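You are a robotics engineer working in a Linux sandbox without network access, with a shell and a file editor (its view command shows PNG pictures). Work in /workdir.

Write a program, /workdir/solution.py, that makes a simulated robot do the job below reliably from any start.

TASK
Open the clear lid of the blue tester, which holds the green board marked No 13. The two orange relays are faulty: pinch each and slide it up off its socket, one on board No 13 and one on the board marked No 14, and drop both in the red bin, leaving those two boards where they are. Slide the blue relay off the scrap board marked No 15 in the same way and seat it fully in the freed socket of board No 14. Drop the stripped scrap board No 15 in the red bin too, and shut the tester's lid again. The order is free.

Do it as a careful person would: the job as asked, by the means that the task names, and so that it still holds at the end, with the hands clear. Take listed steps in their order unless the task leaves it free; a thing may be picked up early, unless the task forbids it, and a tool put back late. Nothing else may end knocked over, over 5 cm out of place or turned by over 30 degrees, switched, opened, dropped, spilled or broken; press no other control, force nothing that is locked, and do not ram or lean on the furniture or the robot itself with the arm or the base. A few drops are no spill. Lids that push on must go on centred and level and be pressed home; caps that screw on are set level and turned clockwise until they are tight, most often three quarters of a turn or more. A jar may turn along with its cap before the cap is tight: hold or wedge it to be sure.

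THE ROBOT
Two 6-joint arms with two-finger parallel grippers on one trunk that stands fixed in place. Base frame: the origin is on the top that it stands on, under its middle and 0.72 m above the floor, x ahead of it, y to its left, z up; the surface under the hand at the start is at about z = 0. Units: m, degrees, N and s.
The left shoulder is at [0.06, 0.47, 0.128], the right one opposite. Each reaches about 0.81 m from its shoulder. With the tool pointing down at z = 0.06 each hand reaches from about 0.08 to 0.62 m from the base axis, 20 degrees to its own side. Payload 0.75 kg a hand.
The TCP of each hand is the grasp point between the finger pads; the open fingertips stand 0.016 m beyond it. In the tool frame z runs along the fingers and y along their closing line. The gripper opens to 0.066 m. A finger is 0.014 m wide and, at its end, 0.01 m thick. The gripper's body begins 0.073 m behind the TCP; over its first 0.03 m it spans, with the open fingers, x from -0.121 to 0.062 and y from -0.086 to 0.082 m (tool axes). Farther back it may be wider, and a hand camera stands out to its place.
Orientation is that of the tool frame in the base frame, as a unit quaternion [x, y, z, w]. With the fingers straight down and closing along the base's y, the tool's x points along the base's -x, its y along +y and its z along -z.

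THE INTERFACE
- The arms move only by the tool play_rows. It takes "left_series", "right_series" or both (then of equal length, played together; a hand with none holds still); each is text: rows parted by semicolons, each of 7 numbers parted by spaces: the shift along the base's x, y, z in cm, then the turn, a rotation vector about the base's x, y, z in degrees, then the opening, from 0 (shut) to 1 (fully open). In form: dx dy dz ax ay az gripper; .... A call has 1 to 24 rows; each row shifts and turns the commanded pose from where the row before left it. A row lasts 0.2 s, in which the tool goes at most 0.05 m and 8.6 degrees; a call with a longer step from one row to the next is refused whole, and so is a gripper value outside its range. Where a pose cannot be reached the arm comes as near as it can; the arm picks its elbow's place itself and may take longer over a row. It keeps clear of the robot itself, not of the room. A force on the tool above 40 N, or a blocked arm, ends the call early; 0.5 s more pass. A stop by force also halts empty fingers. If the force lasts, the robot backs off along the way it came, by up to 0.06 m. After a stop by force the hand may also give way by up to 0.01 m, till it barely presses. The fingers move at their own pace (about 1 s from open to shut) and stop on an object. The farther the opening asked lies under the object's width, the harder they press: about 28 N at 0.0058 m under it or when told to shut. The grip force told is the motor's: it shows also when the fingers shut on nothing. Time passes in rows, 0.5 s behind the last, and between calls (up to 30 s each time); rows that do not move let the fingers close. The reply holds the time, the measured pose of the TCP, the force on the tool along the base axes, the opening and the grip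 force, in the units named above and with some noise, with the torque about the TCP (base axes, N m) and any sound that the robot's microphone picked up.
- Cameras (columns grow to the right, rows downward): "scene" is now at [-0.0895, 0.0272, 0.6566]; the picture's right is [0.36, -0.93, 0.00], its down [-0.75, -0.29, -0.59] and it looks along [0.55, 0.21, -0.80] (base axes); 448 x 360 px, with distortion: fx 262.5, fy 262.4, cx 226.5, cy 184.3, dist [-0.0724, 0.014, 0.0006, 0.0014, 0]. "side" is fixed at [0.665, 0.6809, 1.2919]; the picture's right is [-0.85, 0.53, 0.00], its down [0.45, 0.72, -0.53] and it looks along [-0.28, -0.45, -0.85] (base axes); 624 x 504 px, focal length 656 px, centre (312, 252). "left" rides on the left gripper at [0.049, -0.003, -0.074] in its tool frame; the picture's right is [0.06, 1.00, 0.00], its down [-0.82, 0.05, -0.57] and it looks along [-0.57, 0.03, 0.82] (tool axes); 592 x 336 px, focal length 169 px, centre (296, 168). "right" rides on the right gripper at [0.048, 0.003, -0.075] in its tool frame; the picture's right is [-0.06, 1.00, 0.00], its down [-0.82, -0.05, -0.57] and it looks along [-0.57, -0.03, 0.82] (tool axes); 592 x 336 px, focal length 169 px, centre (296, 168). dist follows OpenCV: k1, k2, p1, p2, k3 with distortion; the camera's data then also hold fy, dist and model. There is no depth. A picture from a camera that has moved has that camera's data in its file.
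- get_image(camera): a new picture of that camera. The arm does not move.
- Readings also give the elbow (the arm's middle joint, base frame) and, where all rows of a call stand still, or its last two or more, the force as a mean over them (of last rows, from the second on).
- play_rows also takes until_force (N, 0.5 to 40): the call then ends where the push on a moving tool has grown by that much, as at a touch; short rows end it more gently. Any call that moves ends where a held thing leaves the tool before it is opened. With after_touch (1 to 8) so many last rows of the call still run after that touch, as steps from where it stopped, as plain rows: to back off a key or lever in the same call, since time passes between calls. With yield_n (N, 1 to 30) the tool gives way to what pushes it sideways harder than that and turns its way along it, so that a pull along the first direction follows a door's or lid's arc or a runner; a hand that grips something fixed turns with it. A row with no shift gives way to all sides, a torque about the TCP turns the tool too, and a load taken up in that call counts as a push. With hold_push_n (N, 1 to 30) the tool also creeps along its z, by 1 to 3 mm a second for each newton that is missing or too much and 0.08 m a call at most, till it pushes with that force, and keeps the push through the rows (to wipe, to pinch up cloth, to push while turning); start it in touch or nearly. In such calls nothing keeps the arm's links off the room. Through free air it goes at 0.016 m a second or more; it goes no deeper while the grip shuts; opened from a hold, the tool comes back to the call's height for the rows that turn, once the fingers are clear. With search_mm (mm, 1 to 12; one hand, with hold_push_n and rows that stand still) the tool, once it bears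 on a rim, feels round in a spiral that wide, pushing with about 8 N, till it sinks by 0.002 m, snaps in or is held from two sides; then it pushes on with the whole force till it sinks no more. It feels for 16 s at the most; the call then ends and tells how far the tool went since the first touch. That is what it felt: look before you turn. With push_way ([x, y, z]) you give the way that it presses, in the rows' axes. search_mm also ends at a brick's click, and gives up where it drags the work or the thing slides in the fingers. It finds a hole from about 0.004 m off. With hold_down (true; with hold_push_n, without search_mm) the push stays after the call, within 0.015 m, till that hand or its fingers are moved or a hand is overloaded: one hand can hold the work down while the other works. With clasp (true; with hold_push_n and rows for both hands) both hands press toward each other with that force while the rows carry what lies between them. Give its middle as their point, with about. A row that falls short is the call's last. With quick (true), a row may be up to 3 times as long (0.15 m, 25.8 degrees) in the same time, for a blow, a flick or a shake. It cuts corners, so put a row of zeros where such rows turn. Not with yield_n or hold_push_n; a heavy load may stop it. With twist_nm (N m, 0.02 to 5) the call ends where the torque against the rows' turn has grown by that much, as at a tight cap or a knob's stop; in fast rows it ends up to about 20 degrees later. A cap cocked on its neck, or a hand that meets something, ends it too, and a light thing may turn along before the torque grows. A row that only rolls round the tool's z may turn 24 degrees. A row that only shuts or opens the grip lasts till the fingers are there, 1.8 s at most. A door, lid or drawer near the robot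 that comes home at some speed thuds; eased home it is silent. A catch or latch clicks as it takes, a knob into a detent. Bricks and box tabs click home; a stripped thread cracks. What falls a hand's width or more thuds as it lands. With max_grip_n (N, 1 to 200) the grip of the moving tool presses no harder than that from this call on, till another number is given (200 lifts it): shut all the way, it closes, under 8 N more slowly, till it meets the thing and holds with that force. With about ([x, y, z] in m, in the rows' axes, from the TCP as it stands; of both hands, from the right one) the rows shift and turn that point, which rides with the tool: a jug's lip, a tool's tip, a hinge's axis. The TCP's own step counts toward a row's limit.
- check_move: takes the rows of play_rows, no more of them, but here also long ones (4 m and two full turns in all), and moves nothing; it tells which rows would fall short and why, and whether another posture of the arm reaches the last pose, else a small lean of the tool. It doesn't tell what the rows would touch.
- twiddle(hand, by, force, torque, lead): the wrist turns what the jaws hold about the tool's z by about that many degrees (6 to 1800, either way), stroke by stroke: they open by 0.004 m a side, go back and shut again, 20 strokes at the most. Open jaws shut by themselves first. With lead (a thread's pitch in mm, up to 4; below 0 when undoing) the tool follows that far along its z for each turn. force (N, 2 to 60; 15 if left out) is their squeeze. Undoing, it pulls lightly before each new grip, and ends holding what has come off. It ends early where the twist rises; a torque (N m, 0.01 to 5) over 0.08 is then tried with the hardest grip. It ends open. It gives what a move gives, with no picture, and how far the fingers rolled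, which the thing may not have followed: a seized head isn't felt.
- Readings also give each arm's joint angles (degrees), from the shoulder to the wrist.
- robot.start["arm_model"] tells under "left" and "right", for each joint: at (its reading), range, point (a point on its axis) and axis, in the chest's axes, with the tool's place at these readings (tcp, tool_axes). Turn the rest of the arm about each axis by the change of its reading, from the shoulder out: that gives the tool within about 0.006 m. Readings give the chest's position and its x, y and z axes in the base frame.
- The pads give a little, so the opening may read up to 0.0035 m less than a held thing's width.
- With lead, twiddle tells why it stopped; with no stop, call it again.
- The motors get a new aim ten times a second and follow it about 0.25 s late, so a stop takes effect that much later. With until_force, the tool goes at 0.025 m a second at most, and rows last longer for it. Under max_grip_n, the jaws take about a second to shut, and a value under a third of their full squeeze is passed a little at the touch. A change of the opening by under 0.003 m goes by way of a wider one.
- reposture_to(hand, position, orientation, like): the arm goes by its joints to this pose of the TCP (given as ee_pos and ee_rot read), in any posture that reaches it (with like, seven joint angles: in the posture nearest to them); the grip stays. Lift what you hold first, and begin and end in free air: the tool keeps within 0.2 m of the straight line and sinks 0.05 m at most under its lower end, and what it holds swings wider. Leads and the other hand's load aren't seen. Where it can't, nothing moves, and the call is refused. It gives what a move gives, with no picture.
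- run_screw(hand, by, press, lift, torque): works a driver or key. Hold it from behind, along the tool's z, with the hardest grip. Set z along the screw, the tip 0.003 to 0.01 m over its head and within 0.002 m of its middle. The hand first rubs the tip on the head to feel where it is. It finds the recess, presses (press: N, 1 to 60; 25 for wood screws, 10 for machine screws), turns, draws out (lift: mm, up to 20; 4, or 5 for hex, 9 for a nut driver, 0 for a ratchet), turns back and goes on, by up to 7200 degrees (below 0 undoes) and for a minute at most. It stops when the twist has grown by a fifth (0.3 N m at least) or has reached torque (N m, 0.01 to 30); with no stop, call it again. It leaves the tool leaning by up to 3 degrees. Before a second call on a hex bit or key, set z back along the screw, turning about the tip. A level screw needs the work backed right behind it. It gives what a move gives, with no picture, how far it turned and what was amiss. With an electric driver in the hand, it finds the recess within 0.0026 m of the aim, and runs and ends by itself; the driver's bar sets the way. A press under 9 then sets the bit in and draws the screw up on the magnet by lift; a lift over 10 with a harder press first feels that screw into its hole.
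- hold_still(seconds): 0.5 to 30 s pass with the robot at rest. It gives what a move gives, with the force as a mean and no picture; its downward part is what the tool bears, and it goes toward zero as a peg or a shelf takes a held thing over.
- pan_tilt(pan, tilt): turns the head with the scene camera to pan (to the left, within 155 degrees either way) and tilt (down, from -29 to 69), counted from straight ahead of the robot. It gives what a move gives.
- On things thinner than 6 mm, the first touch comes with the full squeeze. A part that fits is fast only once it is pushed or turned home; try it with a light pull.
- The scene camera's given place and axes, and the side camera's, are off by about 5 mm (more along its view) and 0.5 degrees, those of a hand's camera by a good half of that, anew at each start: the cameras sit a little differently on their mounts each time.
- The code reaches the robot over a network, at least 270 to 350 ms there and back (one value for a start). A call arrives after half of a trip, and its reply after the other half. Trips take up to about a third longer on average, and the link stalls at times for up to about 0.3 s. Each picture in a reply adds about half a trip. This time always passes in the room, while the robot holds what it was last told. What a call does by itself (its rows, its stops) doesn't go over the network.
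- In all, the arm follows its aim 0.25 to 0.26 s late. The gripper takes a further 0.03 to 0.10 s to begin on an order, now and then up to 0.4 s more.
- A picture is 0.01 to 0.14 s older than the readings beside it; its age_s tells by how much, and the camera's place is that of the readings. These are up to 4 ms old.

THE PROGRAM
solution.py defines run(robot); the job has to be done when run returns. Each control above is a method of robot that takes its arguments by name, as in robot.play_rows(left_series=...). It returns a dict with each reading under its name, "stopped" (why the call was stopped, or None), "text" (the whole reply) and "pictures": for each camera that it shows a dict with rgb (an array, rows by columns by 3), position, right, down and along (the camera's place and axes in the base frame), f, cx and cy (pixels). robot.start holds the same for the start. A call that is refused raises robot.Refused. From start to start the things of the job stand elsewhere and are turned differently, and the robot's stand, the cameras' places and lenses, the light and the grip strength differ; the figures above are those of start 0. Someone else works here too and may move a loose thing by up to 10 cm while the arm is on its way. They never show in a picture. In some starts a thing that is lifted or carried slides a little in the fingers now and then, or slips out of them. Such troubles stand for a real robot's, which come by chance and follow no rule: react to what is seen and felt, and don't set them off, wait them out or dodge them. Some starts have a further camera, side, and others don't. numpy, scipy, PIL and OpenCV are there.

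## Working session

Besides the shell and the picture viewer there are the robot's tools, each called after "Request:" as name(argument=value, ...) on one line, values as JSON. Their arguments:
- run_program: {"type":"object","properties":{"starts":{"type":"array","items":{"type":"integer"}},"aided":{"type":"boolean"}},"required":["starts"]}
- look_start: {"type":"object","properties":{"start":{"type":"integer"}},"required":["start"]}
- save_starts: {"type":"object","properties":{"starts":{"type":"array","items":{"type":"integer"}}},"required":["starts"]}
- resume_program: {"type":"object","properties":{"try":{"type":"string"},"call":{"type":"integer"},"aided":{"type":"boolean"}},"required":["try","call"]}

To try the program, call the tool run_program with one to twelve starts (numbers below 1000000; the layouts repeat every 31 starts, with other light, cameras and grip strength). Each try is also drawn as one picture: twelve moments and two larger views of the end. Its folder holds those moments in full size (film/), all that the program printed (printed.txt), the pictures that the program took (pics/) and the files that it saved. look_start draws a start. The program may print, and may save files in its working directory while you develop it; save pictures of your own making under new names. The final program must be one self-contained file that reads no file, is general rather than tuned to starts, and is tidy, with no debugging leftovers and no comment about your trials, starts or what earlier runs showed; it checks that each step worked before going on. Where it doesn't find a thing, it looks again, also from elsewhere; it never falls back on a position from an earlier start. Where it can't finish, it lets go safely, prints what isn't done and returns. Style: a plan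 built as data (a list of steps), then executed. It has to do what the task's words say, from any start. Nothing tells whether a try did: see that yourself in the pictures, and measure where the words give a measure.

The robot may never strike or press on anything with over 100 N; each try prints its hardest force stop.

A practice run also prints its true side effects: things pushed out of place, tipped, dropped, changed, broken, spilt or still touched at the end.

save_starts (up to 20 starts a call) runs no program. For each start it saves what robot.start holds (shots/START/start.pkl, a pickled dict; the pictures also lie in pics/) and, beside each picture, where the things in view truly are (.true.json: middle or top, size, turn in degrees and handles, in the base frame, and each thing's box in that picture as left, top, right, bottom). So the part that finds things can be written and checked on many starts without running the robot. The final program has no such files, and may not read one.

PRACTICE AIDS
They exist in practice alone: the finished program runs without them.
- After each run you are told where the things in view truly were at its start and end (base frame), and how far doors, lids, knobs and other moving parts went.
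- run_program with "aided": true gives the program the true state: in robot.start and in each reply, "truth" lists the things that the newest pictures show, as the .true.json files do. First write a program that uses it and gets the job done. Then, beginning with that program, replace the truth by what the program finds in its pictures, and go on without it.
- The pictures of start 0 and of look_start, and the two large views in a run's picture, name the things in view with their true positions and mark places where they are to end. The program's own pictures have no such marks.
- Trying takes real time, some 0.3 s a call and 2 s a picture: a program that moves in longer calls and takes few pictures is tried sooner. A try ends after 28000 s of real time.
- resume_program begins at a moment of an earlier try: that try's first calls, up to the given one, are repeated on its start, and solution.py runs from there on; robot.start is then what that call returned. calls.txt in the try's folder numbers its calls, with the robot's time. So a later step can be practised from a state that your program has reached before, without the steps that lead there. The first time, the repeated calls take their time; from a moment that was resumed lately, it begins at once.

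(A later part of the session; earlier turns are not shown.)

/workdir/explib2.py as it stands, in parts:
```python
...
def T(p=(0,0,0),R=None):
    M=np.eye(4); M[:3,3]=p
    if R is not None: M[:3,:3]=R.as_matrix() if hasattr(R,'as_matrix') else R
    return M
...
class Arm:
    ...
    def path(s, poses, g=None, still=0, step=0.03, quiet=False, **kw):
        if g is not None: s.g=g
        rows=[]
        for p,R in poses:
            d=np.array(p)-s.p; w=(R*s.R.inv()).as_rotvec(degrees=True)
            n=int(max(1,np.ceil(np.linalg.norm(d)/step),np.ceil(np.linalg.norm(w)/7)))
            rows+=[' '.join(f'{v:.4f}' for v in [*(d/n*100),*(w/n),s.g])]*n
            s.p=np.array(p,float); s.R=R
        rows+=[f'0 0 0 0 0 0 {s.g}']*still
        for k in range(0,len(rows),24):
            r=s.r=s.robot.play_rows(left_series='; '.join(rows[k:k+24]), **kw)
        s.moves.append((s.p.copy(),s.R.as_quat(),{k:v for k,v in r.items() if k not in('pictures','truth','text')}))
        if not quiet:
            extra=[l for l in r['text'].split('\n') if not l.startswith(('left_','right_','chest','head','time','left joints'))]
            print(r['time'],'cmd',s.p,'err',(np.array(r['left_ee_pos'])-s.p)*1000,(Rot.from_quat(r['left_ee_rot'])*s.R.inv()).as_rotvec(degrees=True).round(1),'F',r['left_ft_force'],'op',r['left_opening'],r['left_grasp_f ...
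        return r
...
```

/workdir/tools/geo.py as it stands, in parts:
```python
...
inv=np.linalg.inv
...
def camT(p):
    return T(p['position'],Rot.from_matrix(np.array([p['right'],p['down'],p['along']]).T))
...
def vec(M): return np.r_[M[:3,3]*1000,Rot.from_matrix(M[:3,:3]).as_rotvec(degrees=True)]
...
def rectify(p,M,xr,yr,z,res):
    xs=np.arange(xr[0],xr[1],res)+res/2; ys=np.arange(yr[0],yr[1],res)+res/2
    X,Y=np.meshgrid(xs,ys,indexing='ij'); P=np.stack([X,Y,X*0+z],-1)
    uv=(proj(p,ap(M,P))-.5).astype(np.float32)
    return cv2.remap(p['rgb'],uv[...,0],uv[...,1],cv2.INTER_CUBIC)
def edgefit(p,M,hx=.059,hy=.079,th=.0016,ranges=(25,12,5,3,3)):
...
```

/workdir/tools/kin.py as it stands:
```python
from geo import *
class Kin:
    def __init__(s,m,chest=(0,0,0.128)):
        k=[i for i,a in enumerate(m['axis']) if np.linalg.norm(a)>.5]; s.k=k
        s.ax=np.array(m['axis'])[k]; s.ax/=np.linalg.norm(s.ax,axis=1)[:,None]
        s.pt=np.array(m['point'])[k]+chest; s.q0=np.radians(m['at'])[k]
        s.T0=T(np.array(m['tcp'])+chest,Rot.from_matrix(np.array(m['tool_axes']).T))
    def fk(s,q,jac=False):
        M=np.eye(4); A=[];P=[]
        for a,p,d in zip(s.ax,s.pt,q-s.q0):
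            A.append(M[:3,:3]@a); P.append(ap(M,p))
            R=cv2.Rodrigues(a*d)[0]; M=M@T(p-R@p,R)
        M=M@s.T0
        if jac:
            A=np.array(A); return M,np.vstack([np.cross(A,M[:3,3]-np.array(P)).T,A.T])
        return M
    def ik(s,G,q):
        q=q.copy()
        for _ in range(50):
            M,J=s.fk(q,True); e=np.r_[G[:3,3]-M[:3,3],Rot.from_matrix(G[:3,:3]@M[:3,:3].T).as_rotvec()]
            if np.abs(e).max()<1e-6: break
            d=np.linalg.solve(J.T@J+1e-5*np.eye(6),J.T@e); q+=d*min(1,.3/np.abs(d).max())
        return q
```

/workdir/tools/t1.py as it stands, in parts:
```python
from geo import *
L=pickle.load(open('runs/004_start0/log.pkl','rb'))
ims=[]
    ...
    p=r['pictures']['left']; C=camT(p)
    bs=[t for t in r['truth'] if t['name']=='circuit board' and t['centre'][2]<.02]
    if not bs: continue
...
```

View /workdir/view/a.png

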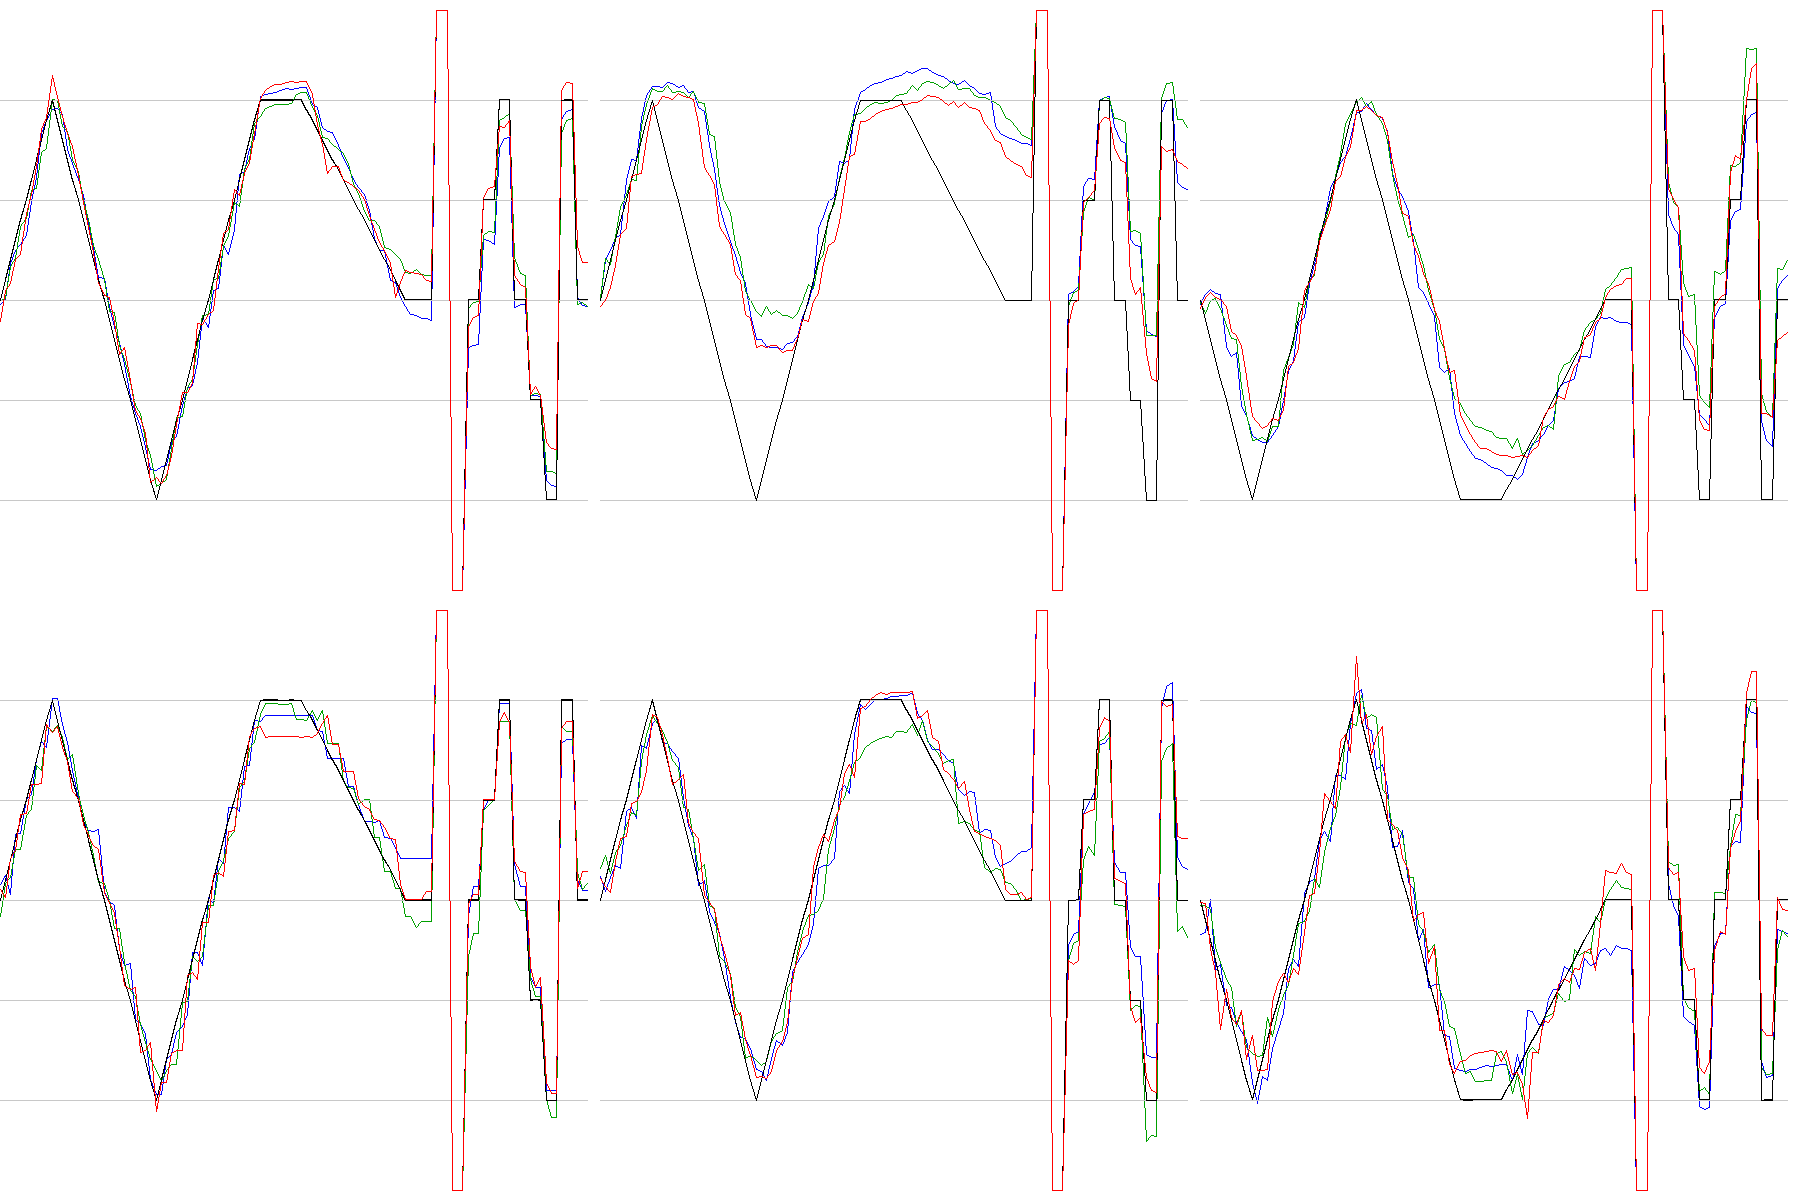

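```bash
cd /workdir; cat > tools/t3.py <<'E'
from kin import *
import sys
for si,s in enumerate((0,)):
  m,mv=pickle.load(open(f'runs/006_start{s}/moves.pkl','rb')); K=Kin(m['left']); q0=None
  for p,qt,r in mv[1:115]:
    qr=np.radians(r['left_joint angles'])[K.k]; E=T(r['left_ee_pos'],Rot.from_quat(r['left_ee_rot']))
    qe=K.ik(E,qr); G=T(p,Rot.from_quat(qt)); qc=K.ik(G,qr); M,J=K.fk(qr,True)
    if q0 is None: q0=qc
    tau=J.T@np.r_[r['left_ft_force'],r['left_torque']]
    f=lambda v,n=2:' '.join(f'{x:5.{n}f}' for x in v)
    print(f"{np.degrees(qc-q0)[0]:4.1f}|",f(np.degrees(qe-q0)),'|',f(np.degrees(qc-qe)),'|',f((E[:3,3]-p)*1000,1),'|',f(tau[:3],1))
E
python3 tools/t3.py
```

```text
 0.0| -0.05  0.02 -0.04  0.15  0.24 -0.34 |  0.05 -0.02  0.04 -0.15 -0.24  0.34 |  -0.5   0.4   0.1 |  -0.1  -1.2  -1.4
 0.2|  0.01  0.39  0.06  0.24  0.08 -0.33 |  0.19 -0.19 -0.26 -0.04  0.12  0.13 |   0.2   1.5  -2.2 |  -0.4  -0.4   1.1
 0.4|  0.37  0.50  0.10  0.05  0.22  0.00 |  0.03 -0.10 -0.50  0.35  0.18 -0.40 |  -0.1   2.7  -2.9 |  -0.2   0.2   2.6
 0.6|  0.50  0.61  0.06  0.66  0.35 -0.71 |  0.10 -0.01 -0.66 -0.06  0.25  0.11 |  -1.2   2.7  -3.1 |   0.2   0.2   2.7
 0.8|  0.56  0.66  0.05  0.66  0.31 -0.65 |  0.24  0.14 -0.85  0.14  0.49 -0.15 |  -0.0   3.6  -3.2 |  -0.1   0.2   2.8
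 1.0|  0.64  1.19 -0.46  1.01  0.88 -1.05 |  0.36 -0.19 -0.54 -0.01  0.12  0.05 |   0.3   3.4  -3.5 |  -0.1   0.7   3.3
 1.2|  0.99  1.41 -0.57  1.06  0.92 -1.08 |  0.21 -0.21 -0.63  0.14  0.28 -0.12 |   0.0   3.2  -4.1 |  -0.3   0.8   3.9
 1.4|  1.22  1.40 -0.53  1.41  0.82 -1.23 |  0.18  0.00 -0.87 -0.01  0.58 -0.17 |  -0.6   3.1  -4.0 |  -0.1   0.7   3.9
 1.6|  1.66  1.82 -1.05  1.59  1.54 -1.31 | -0.06 -0.22 -0.55  0.01  0.06 -0.29 |  -1.8   2.6  -3.7 |   0.1   0.7   3.6
 1.8|  1.79  2.04 -1.15  1.53  1.52 -1.39 |  0.01 -0.24 -0.65  0.27  0.28 -0.41 |  -0.6   3.0  -4.4 |  -0.3   1.0   3.8
 2.0|  1.91  2.13 -1.35  2.02  1.77 -1.83 |  0.09 -0.13 -0.65 -0.02  0.23 -0.17 |  -1.0   2.9  -3.7 |   0.1   0.6   3.7
 1.8|  1.92  2.13 -1.40  2.01  1.81 -2.04 | -0.12 -0.33 -0.40 -0.21 -0.01  0.24 |  -2.4   1.6  -3.7 |   0.5   0.6   3.1
 1.6|  1.85  2.12 -1.42  1.76  1.57 -1.77 | -0.25 -0.52 -0.18 -0.16  0.03  0.17 |  -2.3   0.2  -3.7 |   0.2  -0.9  -1.8
 1.4|  1.50  2.17 -1.42  1.57  1.56 -1.81 | -0.10 -0.77  0.02 -0.17 -0.16  0.41 |  -1.4   0.2  -4.1 |   0.2  -0.8  -2.5
 1.2|  1.36  2.17 -1.35  1.29  1.48 -1.48 | -0.16 -0.97  0.15 -0.09 -0.28  0.28 |  -1.4  -0.1  -4.6 |   0.1  -0.3  -2.2
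 1.0|  1.21  2.12 -1.26  1.01  1.41 -1.29 | -0.21 -1.12  0.26 -0.01 -0.41  0.29 |  -1.3  -0.1  -4.9 |   0.1  -0.6  -2.0
 0.8|  1.05  2.14 -1.01  0.80  1.03 -1.13 | -0.25 -1.34  0.21  0.00 -0.23  0.33 |  -1.3  -0.4  -6.4 |   0.2  -0.5  -3.3
 0.6|  0.77  2.08 -0.72  0.69  0.74 -0.68 | -0.17 -1.48  0.12 -0.09 -0.14  0.08 |  -1.4  -0.1  -7.5 |   0.3  -0.4  -3.8
 0.4|  0.51  2.09 -0.61  0.69  0.62 -0.59 | -0.11 -1.69  0.21 -0.29 -0.22  0.19 |  -1.6  -0.3  -8.3 |   0.1  -0.6  -3.5
 0.2|  0.22  1.93 -0.22  0.71  0.14 -0.67 | -0.02 -1.73  0.02 -0.51  0.06  0.47 |  -1.8  -0.3  -9.3 |   0.0   0.0  -3.4
-0.0|  0.21  1.89 -0.18  0.08  0.19  0.06 | -0.21 -1.89  0.18 -0.08 -0.19 -0.06 |  -1.6  -0.1  -9.5 |  -0.4   0.3  -3.0
-0.2| -0.06  1.55  0.16 -0.01 -0.11  0.17 | -0.14 -1.75  0.04 -0.19 -0.09  0.03 |  -1.7   0.2  -9.4 |   0.0   0.3  -3.5
-0.4| -0.27  1.31  0.36 -0.06 -0.23  0.21 | -0.13 -1.71  0.04 -0.34 -0.17  0.19 |  -2.2   0.2  -9.1 |   0.3  -0.0  -3.5
-0.6| -0.43  0.95  0.59 -0.50 -0.33  0.60 | -0.17 -1.55  0.01 -0.10 -0.27  0.00 |  -2.0   0.8  -8.4 |   0.1   0.0  -3.8
-0.8| -0.65  0.77  0.80 -0.65 -0.58  0.68 | -0.15 -1.57  0.00 -0.15 -0.22  0.12 |  -1.9   0.7  -8.5 |   0.4   0.1  -3.7
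-1.0| -0.96  0.59  1.11 -0.64 -0.97  0.59 | -0.04 -1.59 -0.11 -0.36 -0.03  0.41 |  -2.0   0.7  -9.2 |   0.3  -0.0  -3.7
-1.2| -1.13  0.44  1.23 -1.19 -1.23  1.25 | -0.07 -1.64 -0.03 -0.01  0.03 -0.05 |  -0.8   0.6  -9.0 |   0.1   0.0  -3.7
-1.4| -1.27  0.28  1.37 -1.24 -1.37  1.25 | -0.13 -1.68  0.03 -0.16 -0.03  0.15 |  -1.5   0.1  -9.0 |   0.4  -0.2  -4.2
-1.6| -1.47  0.17  1.44 -1.35 -1.39  1.21 | -0.13 -1.77  0.16 -0.25 -0.21  0.39 |  -1.6  -0.1  -8.8 |   0.5   0.2  -3.5
-1.8| -1.70 -0.14  1.61 -1.79 -1.48  1.76 | -0.10 -1.66  0.19 -0.01 -0.32  0.04 |  -1.0   0.4  -8.1 |  -0.3   0.2  -3.0
-2.0| -1.70 -0.40  1.87 -1.95 -1.69  2.06 | -0.30 -1.60  0.13 -0.05 -0.31 -0.06 |  -2.1   0.0  -8.1 |   0.3   0.0  -3.6
-1.8| -1.66 -0.39  1.89 -1.95 -1.71  2.10 | -0.14 -1.41 -0.09  0.15 -0.09 -0.30 |  -1.1   1.1  -8.0 |  -0.1   0.3  -2.2
-1.6| -1.66 -0.47  1.96 -1.60 -1.81  1.71 |  0.06 -1.13 -0.36 -0.00  0.21 -0.11 |  -0.8   1.9  -7.8 |  -0.1   0.5  -0.9
-1.4| -1.42 -0.47  1.90 -1.55 -1.58  1.69 |  0.02 -0.93 -0.50  0.15  0.18 -0.29 |  -1.0   2.7  -7.4 |  -0.1   1.1   1.3
-1.2| -1.36 -0.48  1.84 -1.33 -1.40  1.31 |  0.16 -0.72 -0.64  0.13  0.20 -0.11 |  -0.7   3.6  -6.9 |  -0.4   1.6   3.4
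-1.0| -1.05 -0.49  1.82 -1.26 -1.45  1.36 |  0.05 -0.51 -0.82  0.26  0.45 -0.36 |  -0.9   3.5  -6.6 |  -0.2   1.0   2.7
-0.8| -0.89 -0.44  1.69 -1.15 -1.32  1.13 |  0.09 -0.36 -0.89  0.35  0.52 -0.33 |  -0.5   3.8  -6.1 |  -0.3   0.9   2.5
-0.6| -0.85 -0.43  1.26 -0.53 -0.72  0.53 |  0.25 -0.17 -0.66 -0.07  0.12  0.07 |  -0.9   3.6  -4.1 |   0.2   0.9   3.5
-0.4| -0.62 -0.37  1.11 -0.53 -0.62  0.53 |  0.22 -0.03 -0.71  0.13  0.22 -0.13 |  -0.4   3.7  -3.5 |  -0.2   1.0   4.1
-0.2| -0.17 -0.18  1.04 -0.66 -0.54  0.69 | -0.03 -0.02 -0.84  0.46  0.34 -0.49 |  -0.8   3.8  -4.1 |  -0.1   0.7   3.7
 0.0| -0.28 -0.03  0.88  0.02 -0.45  0.17 |  0.28  0.03 -0.88 -0.02  0.45 -0.17 |  -0.6   3.8  -4.0 |  -0.2   0.8   3.6
 0.2|  0.09  0.16  0.59 -0.04 -0.23  0.11 |  0.11  0.04 -0.79  0.24  0.43 -0.31 |  -0.4   3.3  -3.4 |  -0.1   0.7   3.7
 0.4|  0.12  0.72  0.13  0.42  0.31 -0.41 |  0.28 -0.32 -0.53 -0.02  0.09  0.01 |  -0.2   3.3  -4.2 |  -0.2   0.4   2.8
 0.6|  0.55  0.84  0.07  0.36  0.34 -0.30 |  0.05 -0.24 -0.67  0.24  0.26 -0.30 |  -0.7   3.2  -4.4 |  -0.3   0.6   3.8
 0.8|  0.45  0.99 -0.03  0.92  0.34 -0.87 |  0.35 -0.19 -0.77 -0.12  0.46  0.07 |  -0.1   3.3  -4.6 |  -0.2   0.8   4.0
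 1.0|  0.71  1.04 -0.16  0.92  0.42 -0.84 |  0.29 -0.04 -0.84  0.08  0.58 -0.16 |   0.2   3.4  -4.1 |  -0.5   0.6   3.5
 1.2|  1.26  1.39 -0.67  0.89  1.08 -0.85 | -0.06 -0.19 -0.53  0.31  0.12 -0.35 |  -0.8   2.7  -3.5 |  -0.1   0.7   3.8
 1.4|  1.28  1.37 -0.73  1.34  1.14 -1.36 |  0.12  0.03 -0.67  0.06  0.26 -0.04 |  -0.7   3.0  -2.9 |   0.3   0.4   3.0
 1.6|  1.51  1.40 -0.68  1.34  1.06 -1.36 |  0.09  0.20 -0.92  0.26  0.54 -0.24 |  -0.5   3.6  -3.2 |  -0.2   0.1   2.6
 1.8|  1.60  1.91 -1.13  1.80  1.66 -1.69 |  0.20 -0.11 -0.67  0.00  0.14 -0.11 |  -0.7   3.5  -3.7 |  -0.4   0.9   4.0
 2.0|  2.04  2.08 -1.35  1.78  1.96 -1.71 | -0.04 -0.08 -0.65  0.22  0.04 -0.29 |  -1.3   3.5  -3.4 |  -0.2   0.5   3.5
 2.0|  2.06  2.11 -1.43  1.85  1.91 -1.71 | -0.06 -0.11 -0.57  0.15  0.09 -0.29 |  -1.3   2.8  -3.2 |  -0.2   0.5   3.5
 2.0|  2.07  2.14 -1.52  1.85  1.96 -1.70 | -0.07 -0.14 -0.48  0.15  0.04 -0.30 |  -1.2   2.5  -3.0 |   0.0   0.6   3.2
 2.0|  2.07  2.16 -1.59  1.85  2.00 -1.70 | -0.07 -0.16 -0.41  0.15 -0.00 -0.30 |  -1.1   2.3  -2.8 |   0.2   0.4   2.6
 2.0|  2.09  2.17 -1.59  1.85  2.01 -1.67 | -0.09 -0.17 -0.41  0.15 -0.01 -0.33 |  -1.2   2.2  -2.8 |   0.2   0.4   2.5
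 2.0|  2.11  2.20 -1.63  1.85  2.01 -1.66 | -0.11 -0.20 -0.37  0.15 -0.01 -0.34 |  -1.2   2.0  -2.8 |   0.1   0.2   2.0
 2.0|  2.10  2.22 -1.67  1.85  2.04 -1.66 | -0.10 -0.22 -0.33  0.15 -0.04 -0.34 |  -1.1   1.9  -2.7 |  -0.0  -0.1   1.5
 2.0|  2.11  2.23 -1.69  1.85  2.04 -1.65 | -0.11 -0.23 -0.31  0.15 -0.04 -0.35 |  -1.1   1.8  -2.7 |  -0.0   0.2   1.6
 2.0|  2.12  2.25 -1.71  1.85  2.04 -1.64 | -0.12 -0.25 -0.29  0.15 -0.04 -0.36 |  -1.1   1.7  -2.7 |   0.1   0.1   1.3
 1.9|  2.12  2.29 -1.75  1.85  2.05 -1.64 | -0.22 -0.39 -0.15  0.05 -0.15 -0.26 |  -1.7   0.9  -2.8 |   0.4   0.0   1.3
 1.8|  1.96  2.27 -1.75  1.84  2.07 -1.81 | -0.16 -0.47 -0.05 -0.04 -0.27  0.01 |  -1.6   0.8  -2.8 |   0.2  -0.0   1.5
 1.7|  1.93  2.29 -1.79  1.69  1.87 -1.55 | -0.23 -0.59  0.09  0.01 -0.17 -0.15 |  -1.3  -0.3  -2.8 |   0.5  -0.7  -0.5
 1.6|  1.72  2.32 -1.74  1.69  1.79 -1.75 | -0.12 -0.72  0.14 -0.09 -0.19  0.15 |  -1.0  -0.2  -3.3 |   0.1  -0.4   0.1
 1.5|  1.68  2.32 -1.57  1.42  1.60 -1.11 | -0.18 -0.82  0.07  0.08 -0.10 -0.39 |  -0.8  -0.0  -4.2 |  -0.1  -0.8  -2.3
 1.4|  1.68  2.27 -1.44  1.42  1.51 -1.11 | -0.28 -0.87  0.04 -0.02 -0.11 -0.29 |  -1.7  -0.2  -4.6 |  -0.1  -0.8  -2.6
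 1.3|  1.54  2.25 -1.40  1.41  1.50 -1.24 | -0.24 -0.95  0.10 -0.11 -0.20 -0.06 |  -1.8  -0.3  -4.7 |   0.6  -0.5  -2.0
 1.2|  1.42  2.23 -1.34  1.41  1.46 -1.25 | -0.22 -1.03  0.14 -0.21 -0.26  0.05 |  -2.0  -0.4  -5.0 |   0.3  -0.6  -2.2
 1.1|  1.33  2.19 -1.26  1.13  1.39 -1.00 | -0.23 -1.09  0.16 -0.03 -0.29 -0.10 |  -1.5  -0.0  -5.3 |   0.2  -0.2  -1.8
 1.0|  1.20  2.17 -1.20  1.13  1.37 -0.89 | -0.20 -1.17  0.20 -0.13 -0.37 -0.11 |  -1.7  -0.1  -5.4 |   0.3  -0.2  -1.8
 0.9|  1.12  2.15 -0.89  0.96  1.11 -0.90 | -0.22 -1.25 -0.01 -0.06 -0.21 -0.00 |  -2.0   0.6  -6.9 |  -0.0  -0.3  -3.2
 0.8|  1.06  2.19 -0.83  0.79  1.05 -0.66 | -0.26 -1.39  0.03  0.01 -0.25 -0.14 |  -1.9   0.6  -7.5 |   0.1  -0.2  -3.7
 0.7|  0.89  2.14 -0.81  0.78  1.08 -0.71 | -0.19 -1.44  0.11 -0.08 -0.38  0.01 |  -1.9   0.6  -7.4 |   0.3   0.2  -1.9
 0.6|  0.61  2.12 -0.78  0.77  1.08 -0.76 | -0.01 -1.52  0.18 -0.17 -0.48  0.16 |  -1.3   0.9  -7.4 |   0.1  -0.1  -3.1
 0.5|  0.50  2.06 -0.57  0.79  0.67 -0.88 |  0.00 -1.56  0.07 -0.29 -0.17  0.38 |  -1.3   0.5  -8.2 |  -0.1  -0.1  -3.8
 0.4|  0.50  2.06 -0.57  0.62  0.71 -0.58 | -0.10 -1.66  0.17 -0.22 -0.31  0.18 |  -1.6   0.3  -8.3 |   0.0   0.4  -2.7
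 0.3|  0.19  2.08 -0.57  0.62  0.69 -0.66 |  0.11 -1.78  0.27 -0.32 -0.39  0.36 |  -0.7   0.5  -8.5 |  -0.2   0.2  -2.4
 0.2|  0.18  1.74 -0.27  0.53  0.42 -0.63 |  0.02 -1.54  0.07 -0.33 -0.22  0.43 |  -1.4   0.6  -8.0 |   0.1  -0.2  -4.1
 0.1|  0.02  1.67 -0.17  0.42  0.33 -0.51 |  0.08 -1.57  0.07 -0.32 -0.23  0.41 |  -1.1   0.8  -8.2 |   0.3   0.8  -0.9
 0.0| -0.07  1.64 -0.18  0.42  0.37 -0.48 |  0.07 -1.64  0.18 -0.42 -0.37  0.48 |  -1.4   0.5  -8.1 |   0.3   0.3  -2.7
 0.0| -0.14  1.61 -0.17  0.41  0.39 -0.55 |  0.14 -1.61  0.17 -0.41 -0.39  0.55 |  -1.1   0.8  -8.0 |   0.2   0.8  -1.0
 0.0| -0.16  1.59 -0.21  0.42  0.45 -0.46 |  0.16 -1.59  0.21 -0.42 -0.45  0.46 |  -1.0   0.8  -7.7 |   0.1   1.1  -0.6
 0.0| -0.18  1.57 -0.23  0.42  0.49 -0.48 |  0.18 -1.57  0.23 -0.42 -0.49  0.48 |  -0.9   0.9  -7.5 |   0.1   0.8  -0.4
-0.0| -0.18  1.57 -0.23  0.41  0.49 -0.48 |  0.18 -1.57  0.23 -0.41 -0.49  0.48 |  -0.9   0.9  -7.5 |  -0.0   0.9  -0.5
-0.0| -0.21  1.55 -0.24  0.41  0.52 -0.50 |  0.21 -1.55  0.24 -0.41 -0.52  0.50 |  -0.8   1.0  -7.3 |  -0.0   0.7  -0.9
 5.0|  4.86  4.85 -3.95  4.72  4.44 -4.54 |  0.14  0.15 -1.05  0.28  0.56 -0.46 |  -0.1   4.4  -4.0 |   0.1   0.7   3.8
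 5.0|  4.94  4.91 -4.03  4.83  4.52 -4.50 |  0.06  0.09 -0.97  0.17  0.48 -0.50 |  -0.8   3.9  -3.9 |  -0.2   0.6   3.2
 5.0|  4.94  4.93 -4.10  4.83  4.57 -4.49 |  0.06  0.07 -0.90  0.17  0.43 -0.51 |  -0.7   3.7  -3.7 |   0.3   0.6   3.7
-5.0| -4.73 -3.36  4.65 -4.54 -4.46  4.57 | -0.27 -1.64  0.35 -0.46 -0.54  0.43 |  -2.6  -1.1  -7.2 |   0.2  -0.1  -3.3
-5.0| -4.82 -3.45  4.83 -4.77 -4.67  4.72 | -0.18 -1.55  0.17 -0.23 -0.33  0.28 |  -1.8  -0.2  -7.5 |   0.1   0.0  -3.7
-5.0| -4.84 -3.48  4.86 -4.77 -4.67  4.69 | -0.16 -1.52  0.14 -0.23 -0.33  0.31 |  -1.8   0.0  -7.5 |   0.4  -0.1  -3.3
 0.0| -0.48  0.06  0.85 -0.15 -0.46  0.16 |  0.48 -0.06 -0.85  0.15  0.46 -0.16 |   0.9   4.5  -4.3 |  -0.2   0.7   3.8
 0.0| -0.46  0.09  0.73  0.13 -0.35 -0.06 |  0.46 -0.09 -0.73 -0.13  0.35  0.06 |   0.2   3.7  -3.9 |   0.1   0.6   3.6
 0.0| -0.44  0.13  0.66  0.13 -0.32 -0.16 |  0.44 -0.13 -0.66 -0.13  0.32  0.16 |   0.3   3.4  -3.8 |   0.0   0.6   3.2
 1.0|  0.60  1.14 -0.44  0.89  0.86 -1.16 |  0.40 -0.14 -0.56  0.11  0.14  0.16 |   0.8   3.7  -3.3 |  -0.3   0.9   3.9
 1.0|  0.59  1.22 -0.55  1.00  0.95 -1.22 |  0.41 -0.22 -0.45 -0.00  0.05  0.22 |   0.7   3.3  -3.2 |  -0.5   0.8   3.7
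 1.0|  0.55  1.20 -0.67  1.00  1.08 -1.25 |  0.45 -0.20 -0.33  0.00 -0.08  0.25 |   1.0   3.2  -2.6 |  -0.2   0.6   3.2
 2.0|  1.53  1.99 -1.15  1.96  1.55 -2.07 |  0.47  0.01 -0.85  0.04  0.45  0.07 |   0.8   4.3  -3.9 |  -0.3   0.8   4.0
 2.0|  1.61  2.03 -1.19  1.96  1.56 -2.10 |  0.39 -0.03 -0.81  0.04  0.44  0.10 |   0.5   3.9  -3.9 |   0.0   0.7   3.8
 2.0|  1.63  2.03 -1.26  1.96  1.63 -2.08 |  0.37 -0.03 -0.74  0.04  0.37  0.08 |   0.5   3.7  -3.6 |  -0.1   0.5   3.1
 0.0| -0.08  1.73 -0.18  0.35  0.38 -0.47 |  0.08 -1.73  0.18 -0.35 -0.38  0.47 |  -1.2   0.7  -8.6 |   0.4  -0.3  -4.3
 0.0| -0.05  1.59 -0.06  0.14  0.28 -0.34 |  0.05 -1.59  0.06 -0.14 -0.28  0.34 |  -0.9   1.2  -8.4 |   0.0  -0.1  -3.6
 0.0| -0.04  1.57 -0.03  0.14  0.27 -0.33 |  0.04 -1.57  0.03 -0.14 -0.27  0.33 |  -1.0   1.3  -8.4 |  -0.0   0.0  -3.2
-1.0| -0.96  0.60  0.80 -0.77 -0.48  0.53 | -0.04 -1.60  0.20 -0.23 -0.52  0.47 |  -1.6   0.8  -7.8 |   0.1   0.2  -3.9
-1.0| -0.96  0.55  0.88 -0.88 -0.57  0.59 | -0.04 -1.55  0.12 -0.12 -0.43  0.41 |  -1.4   1.1  -7.9 |   0.1   0.1  -3.5
-1.0| -0.97  0.53  0.90 -0.88 -0.57  0.58 | -0.03 -1.53  0.10 -0.12 -0.43  0.42 |  -1.4   1.2  -7.9 |   0.1   0.1  -3.1
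-2.0| -1.80 -0.31  1.79 -1.90 -1.55  1.93 | -0.20 -1.69  0.21 -0.10 -0.45  0.07 |  -1.8   0.3  -8.2 |   0.3  -0.4  -4.1
-2.0| -1.86 -0.35  1.86 -1.90 -1.58  1.88 | -0.14 -1.65  0.14 -0.10 -0.42  0.12 |  -1.7   0.7  -8.3 |   0.1   0.0  -4.0
-2.0| -1.87 -0.36  1.87 -1.90 -1.58  1.87 | -0.13 -1.64  0.13 -0.10 -0.42  0.13 |  -1.7   0.8  -8.3 |   0.1   0.1  -3.2
 2.0|  1.80  1.87 -1.22  1.56  1.91 -1.62 |  0.20  0.13 -0.78  0.44  0.09 -0.38 |   0.2   4.9  -2.9 |  -0.1   1.0   4.1
 2.0|  1.88  1.99 -1.40  1.60  2.13 -1.78 |  0.12  0.01 -0.60  0.40 -0.13 -0.22 |  -0.2   4.4  -2.7 |  -0.3   0.7   3.5
 2.0|  1.90  2.01 -1.46  1.60  2.18 -1.76 |  0.10 -0.01 -0.54  0.40 -0.18 -0.24 |  -0.2   4.2  -2.5 |  -0.3   0.6   3.2
 0.0|  0.03  1.17  0.12  0.20  0.42 -0.29 | -0.03 -1.17 -0.12 -0.20 -0.42  0.29 |  -2.1   2.0  -6.9 |   0.2  -0.3  -4.3
 0.0| -0.05  1.12  0.19  0.09  0.33 -0.32 |  0.05 -1.12 -0.19 -0.09 -0.33  0.32 |  -1.5   2.5  -7.0 |   0.3  -0.1  -3.7
-0.0| -0.07  1.10  0.24  0.09  0.31 -0.34 |  0.07 -1.10 -0.24 -0.09 -0.31  0.34 |  -1.5   2.7  -7.1 |  -0.1   0.1  -3.0
```

```bash
cd /workdir; cat > tools/t4.py <<'E'
from geo import *
import warnings; warnings.simplefilter('ignore')
V=[]
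for run in ('004_start0','006_start0','006_start1','006_start3'):
  L=pickle.load(open(f'runs/{run}/log.pkl','rb'))
  for i,r in enumerate(L):
    if 'left' not in r['pictures']: continue
    p=r['pictures']['left']; C=camT(p)
    bs=[t for t in r['truth'] if t['name']=='circuit board' and t['centre'][2]<.02]
    if not bs: continue
    b=min(bs,key=lambda t:np.linalg.norm(np.array(t['centre'])-r['read']['left_ee_pos']))
    B=T([*b['centre'][:2],0],Rot.from_euler('z',b['yaw']+90,degrees=True))
    try: M,e,n=edgefit(p,inv(C)@B)
    except Exception as ex: continue
    Ct=B@inv(M); E=T(r['read']['left_ee_pos'],Rot.from_quat(r['read']['left_ee_rot'])); Et=Ct@inv(C)@E
    print(run,i,r['read']['left_ee_pos'],((Et[:3,3]-E[:3,3])*1000).round(1),vec(Et@inv(E))[3:].round(1),round(e,2),n)
    V.append(dict(run=run,i=i,p=p,M=M,n=n,e=e,B=B,E=E,C=C,err=np.linalg.norm(vec(Et@inv(E))[3:])))
pickle.dump(V,open('view/V.pkl','wb'))
good=[v for v in V if v['n']>=100 and v['e']<.12 and v['err']<7]
print(len(good))
S=[]
for v in good:
    im=rectify(v['p'],v['M'],(-.062,.062),(-.082,.082),.0016,.000125).astype(float); im[cv2.dilate((im.max(2)<70).astype(np.uint8),np.ones((9,9)))>0]=np.nan; S.append(im)
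cv2.imwrite('view/a.png',np.nan_to_num(np.nanmedian(S,0))[...,::-1].astype(np.uint8))
E
python3 tools/t4.py | tail -50
```

```text
004_start0 27 [0.2199, 0.2034, 0.1042] [11.4  2.1  2.7] [ 2.3 -1.7  0.2] 0.09 146
006_start0 0 [0.2184, 0.2029, 0.0929] [10.9  1.6  2.7] [ 2.3 -1.7  0.3] 0.07 152
006_start0 1 [0.2383, 0.1538, 0.0568] [ 5.8  3.4 -0.4] [ 3.5 -2.4 -0.5] 0.06 101
006_start0 2 [0.2782, 0.153, 0.0461] [  8.2 -29.6 -34. ] [33.1  3.6 -2.1] 0.07 53
006_start0 3 [0.2483, 0.2128, 0.0505] [ 8.3  3.5 -0.5] [ 3.6 -0.8 -0.6] 0.1 87
006_start0 4 [0.2688, 0.1325, 0.0607] [8.3 4.1 0.2] [ 2.6 -1.2 -0.4] 0.06 89
006_start0 5 [0.2193, 0.2006, 0.0469] [10.7  1.   2.3] [ 2.3 -1.4 -0.3] 0.08 85
006_start0 6 [0.218, 0.1851, 0.0682] [6.5 6.7 2.9] [ 2.1 -1.8 -0.1] 0.06 74
006_start0 7 [0.241, 0.2018, 0.0575] [-2.7  3.9  2.5] [ 2.6 -7.5 -0.3] 0.04 70
006_start0 8 [0.3796, 0.2024, 0.0761] [8.1 0.4 2.1] [ 3.2 -0.7  0.5] 0.08 107
006_start0 9 [0.4004, 0.1544, 0.0646] [6.8 0.8 0.3] [ 3.6 -1.   0.7] 0.08 55
006_start0 10 [0.359, 0.1834, 0.066] [4.7 5.2 2.7] [ 3.3 -0.7  0.7] 0.06 34
006_start0 11 [0.1524, 0.2498, 0.1444] [10.5  5.1  1.1] [ 3.9 -1.5  0.2] 0.07 111
006_start0 12 [0.1215, 0.2521, 0.0603] [  96.2 -133.1 -124.2] [-76.    3.   77.4] 0.13 8
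006_start0 13 [0.1206, 0.2522, 0.0594] [  26.6 -219.1   76. ] [69.3 27.6 11.2] 0.18 39
006_start0 14 [0.1199, 0.2523, 0.059] [ 163.9  -63.5 -124.8] [-35.6  -0.1   0.5] nan 0
006_start0 15 [0.1198, 0.2524, 0.0588] [  65.  -121.6 -113.6] [37.2 -8.8  5.7] nan 0
006_start1 0 [0.2188, 0.1517, 0.0873] [-8.4 -3.   4. ] [-1.1  0.8  1.6] 0.08 134
006_start1 1 [0.2379, 0.1038, 0.0542] [-6.6 -3.8  6.8] [-1.1 -0.2  1.6] 0.09 91
006_start1 2 [0.278, 0.1037, 0.0439] [-4.1 -4.1  6.7] [-0.8  0.7  1.6] 0.08 86
006_start1 3 [0.2491, 0.1636, 0.0456] [-4.6 -4.4  5.8] [-0.9  0.4  1.2] 0.08 97
006_start1 4 [0.2702, 0.0837, 0.0578] [-5.5 -4.2  6.2] [-1.2  0.7  1.1] 0.14 121
006_start1 5 [0.2206, 0.151, 0.0466] [-10.   -4.6   4.7] [ 0.3 -0.7  3. ] 0.14 64
006_start1 6 [0.2195, 0.1355, 0.0711] [-3.  -8.2  4.2] [-1.3  0.6  1.8] 0.08 129
006_start1 7 [0.2393, 0.1516, 0.0516] [-4.4 -6.8  5. ] [-1.   0.8  2. ] 0.08 117
006_start1 8 [0.3769, 0.152, 0.0738] [-7.1 -3.2  3.7] [-1.1  0.5  1.5] 0.08 102
006_start1 9 [0.3971, 0.1035, 0.0621] [-6.5 -2.8  4.6] [-1.4  0.4  1.4] 0.11 82
006_start1 10 [0.3592, 0.1337, 0.0611] [ 0.8 -9.3  4.4] [-1.2  2.3  1.7] 0.08 54
006_start1 11 [0.1524, 0.2003, 0.1408] [-8.2 -4.7  7.8] [-0.6  0.6  1.7] 0.11 129
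006_start1 12 [0.1216, 0.2018, 0.0593] [-8.4 -4.1  4.7] [-1.1  0.2  2.1] 0.07 62
006_start1 13 [0.1206, 0.2017, 0.0581] [-8.3 -5.1  6.4] [-0.5  0.7  2.3] 0.07 52
006_start1 14 [0.1203, 0.202, 0.0577] [  0.3  16.5 -51.5] [-21.6 -15.1  -5.5] 0.12 41
006_start1 15 [0.1203, 0.2022, 0.0573] [-36.6 -26.7  57.2] [17.9 -7.3  7.5] 0.07 97
006_start3 0 [0.2171, 0.2492, 0.0952] [-3.  -4.   3.7] [ 0.2 -0.6 -2.3] 0.12 135
006_start3 1 [0.2366, 0.2026, 0.0572] [-3.7 -3.2  3.5] [-0.2 -1.6 -2.4] 0.09 81
006_start3 2 [0.2759, 0.2026, 0.0459] [-1.3 -3.3  2.7] [-0.3 -0.1 -2.2] 0.11 78
006_start3 3 [0.2466, 0.2614, 0.0532] [-1.9 -2.9  3.2] [ 0.1 -0.6 -2.5] 0.09 104
006_start3 4 [0.2683, 0.1841, 0.0617] [-2.1 -4.3  2.9] [ 0.2 -0.5 -2.3] 0.12 96
006_start3 5 [0.2207, 0.251, 0.049] [-2.7 -4.9  3.2] [ 0.4 -0.5 -2.5] 0.13 117
006_start3 6 [0.2177, 0.2349, 0.0708] [ 2.7 -5.6  3.1] [-0.2 -0.8 -2.5] 0.08 70
006_start3 7 [0.2396, 0.25, 0.0587] [-0.5 -5.6  3.2] [ 0.2 -0.7 -2.4] 0.06 76
006_start3 8 [0.3758, 0.2519, 0.0751] [-3.  -5.2  4. ] [ 1.3 -0.2 -2.3] 0.1 85
006_start3 9 [0.3969, 0.2048, 0.0639] [ 5.9 -6.4  2.3] [ 0.1  5.3 -2.2] 0.13 48
006_start3 10 [0.3586, 0.2335, 0.0665] [ 4.6 -7.7  4. ] [ 0.7  0.9 -2.4] 0.07 45
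006_start3 11 [0.15, 0.2997, 0.1461] [-4.1 -2.9  6.2] [ 0.4 -0.8 -1.8] 0.11 71
006_start3 12 [0.1202, 0.3014, 0.058] [ 43.2 -36.2 -71.5] [ -98.    -5.9 -140. ] nan 0
006_start3 13 [0.1195, 0.3013, 0.0575] [ -32.7 -169.   -37.4] [ -34.7  108.1 -101. ] 0.18 12
006_start3 14 [0.1194, 0.3015, 0.0571] [-4.2 -3.6  3.5] [ 0.  -0.7 -2.1] 0.13 47
006_start3 15 [0.1192, 0.302, 0.0569] [ 157.9 -115.4  -85.5] [ 37.7 -71.4  77.7] nan 0
17
```

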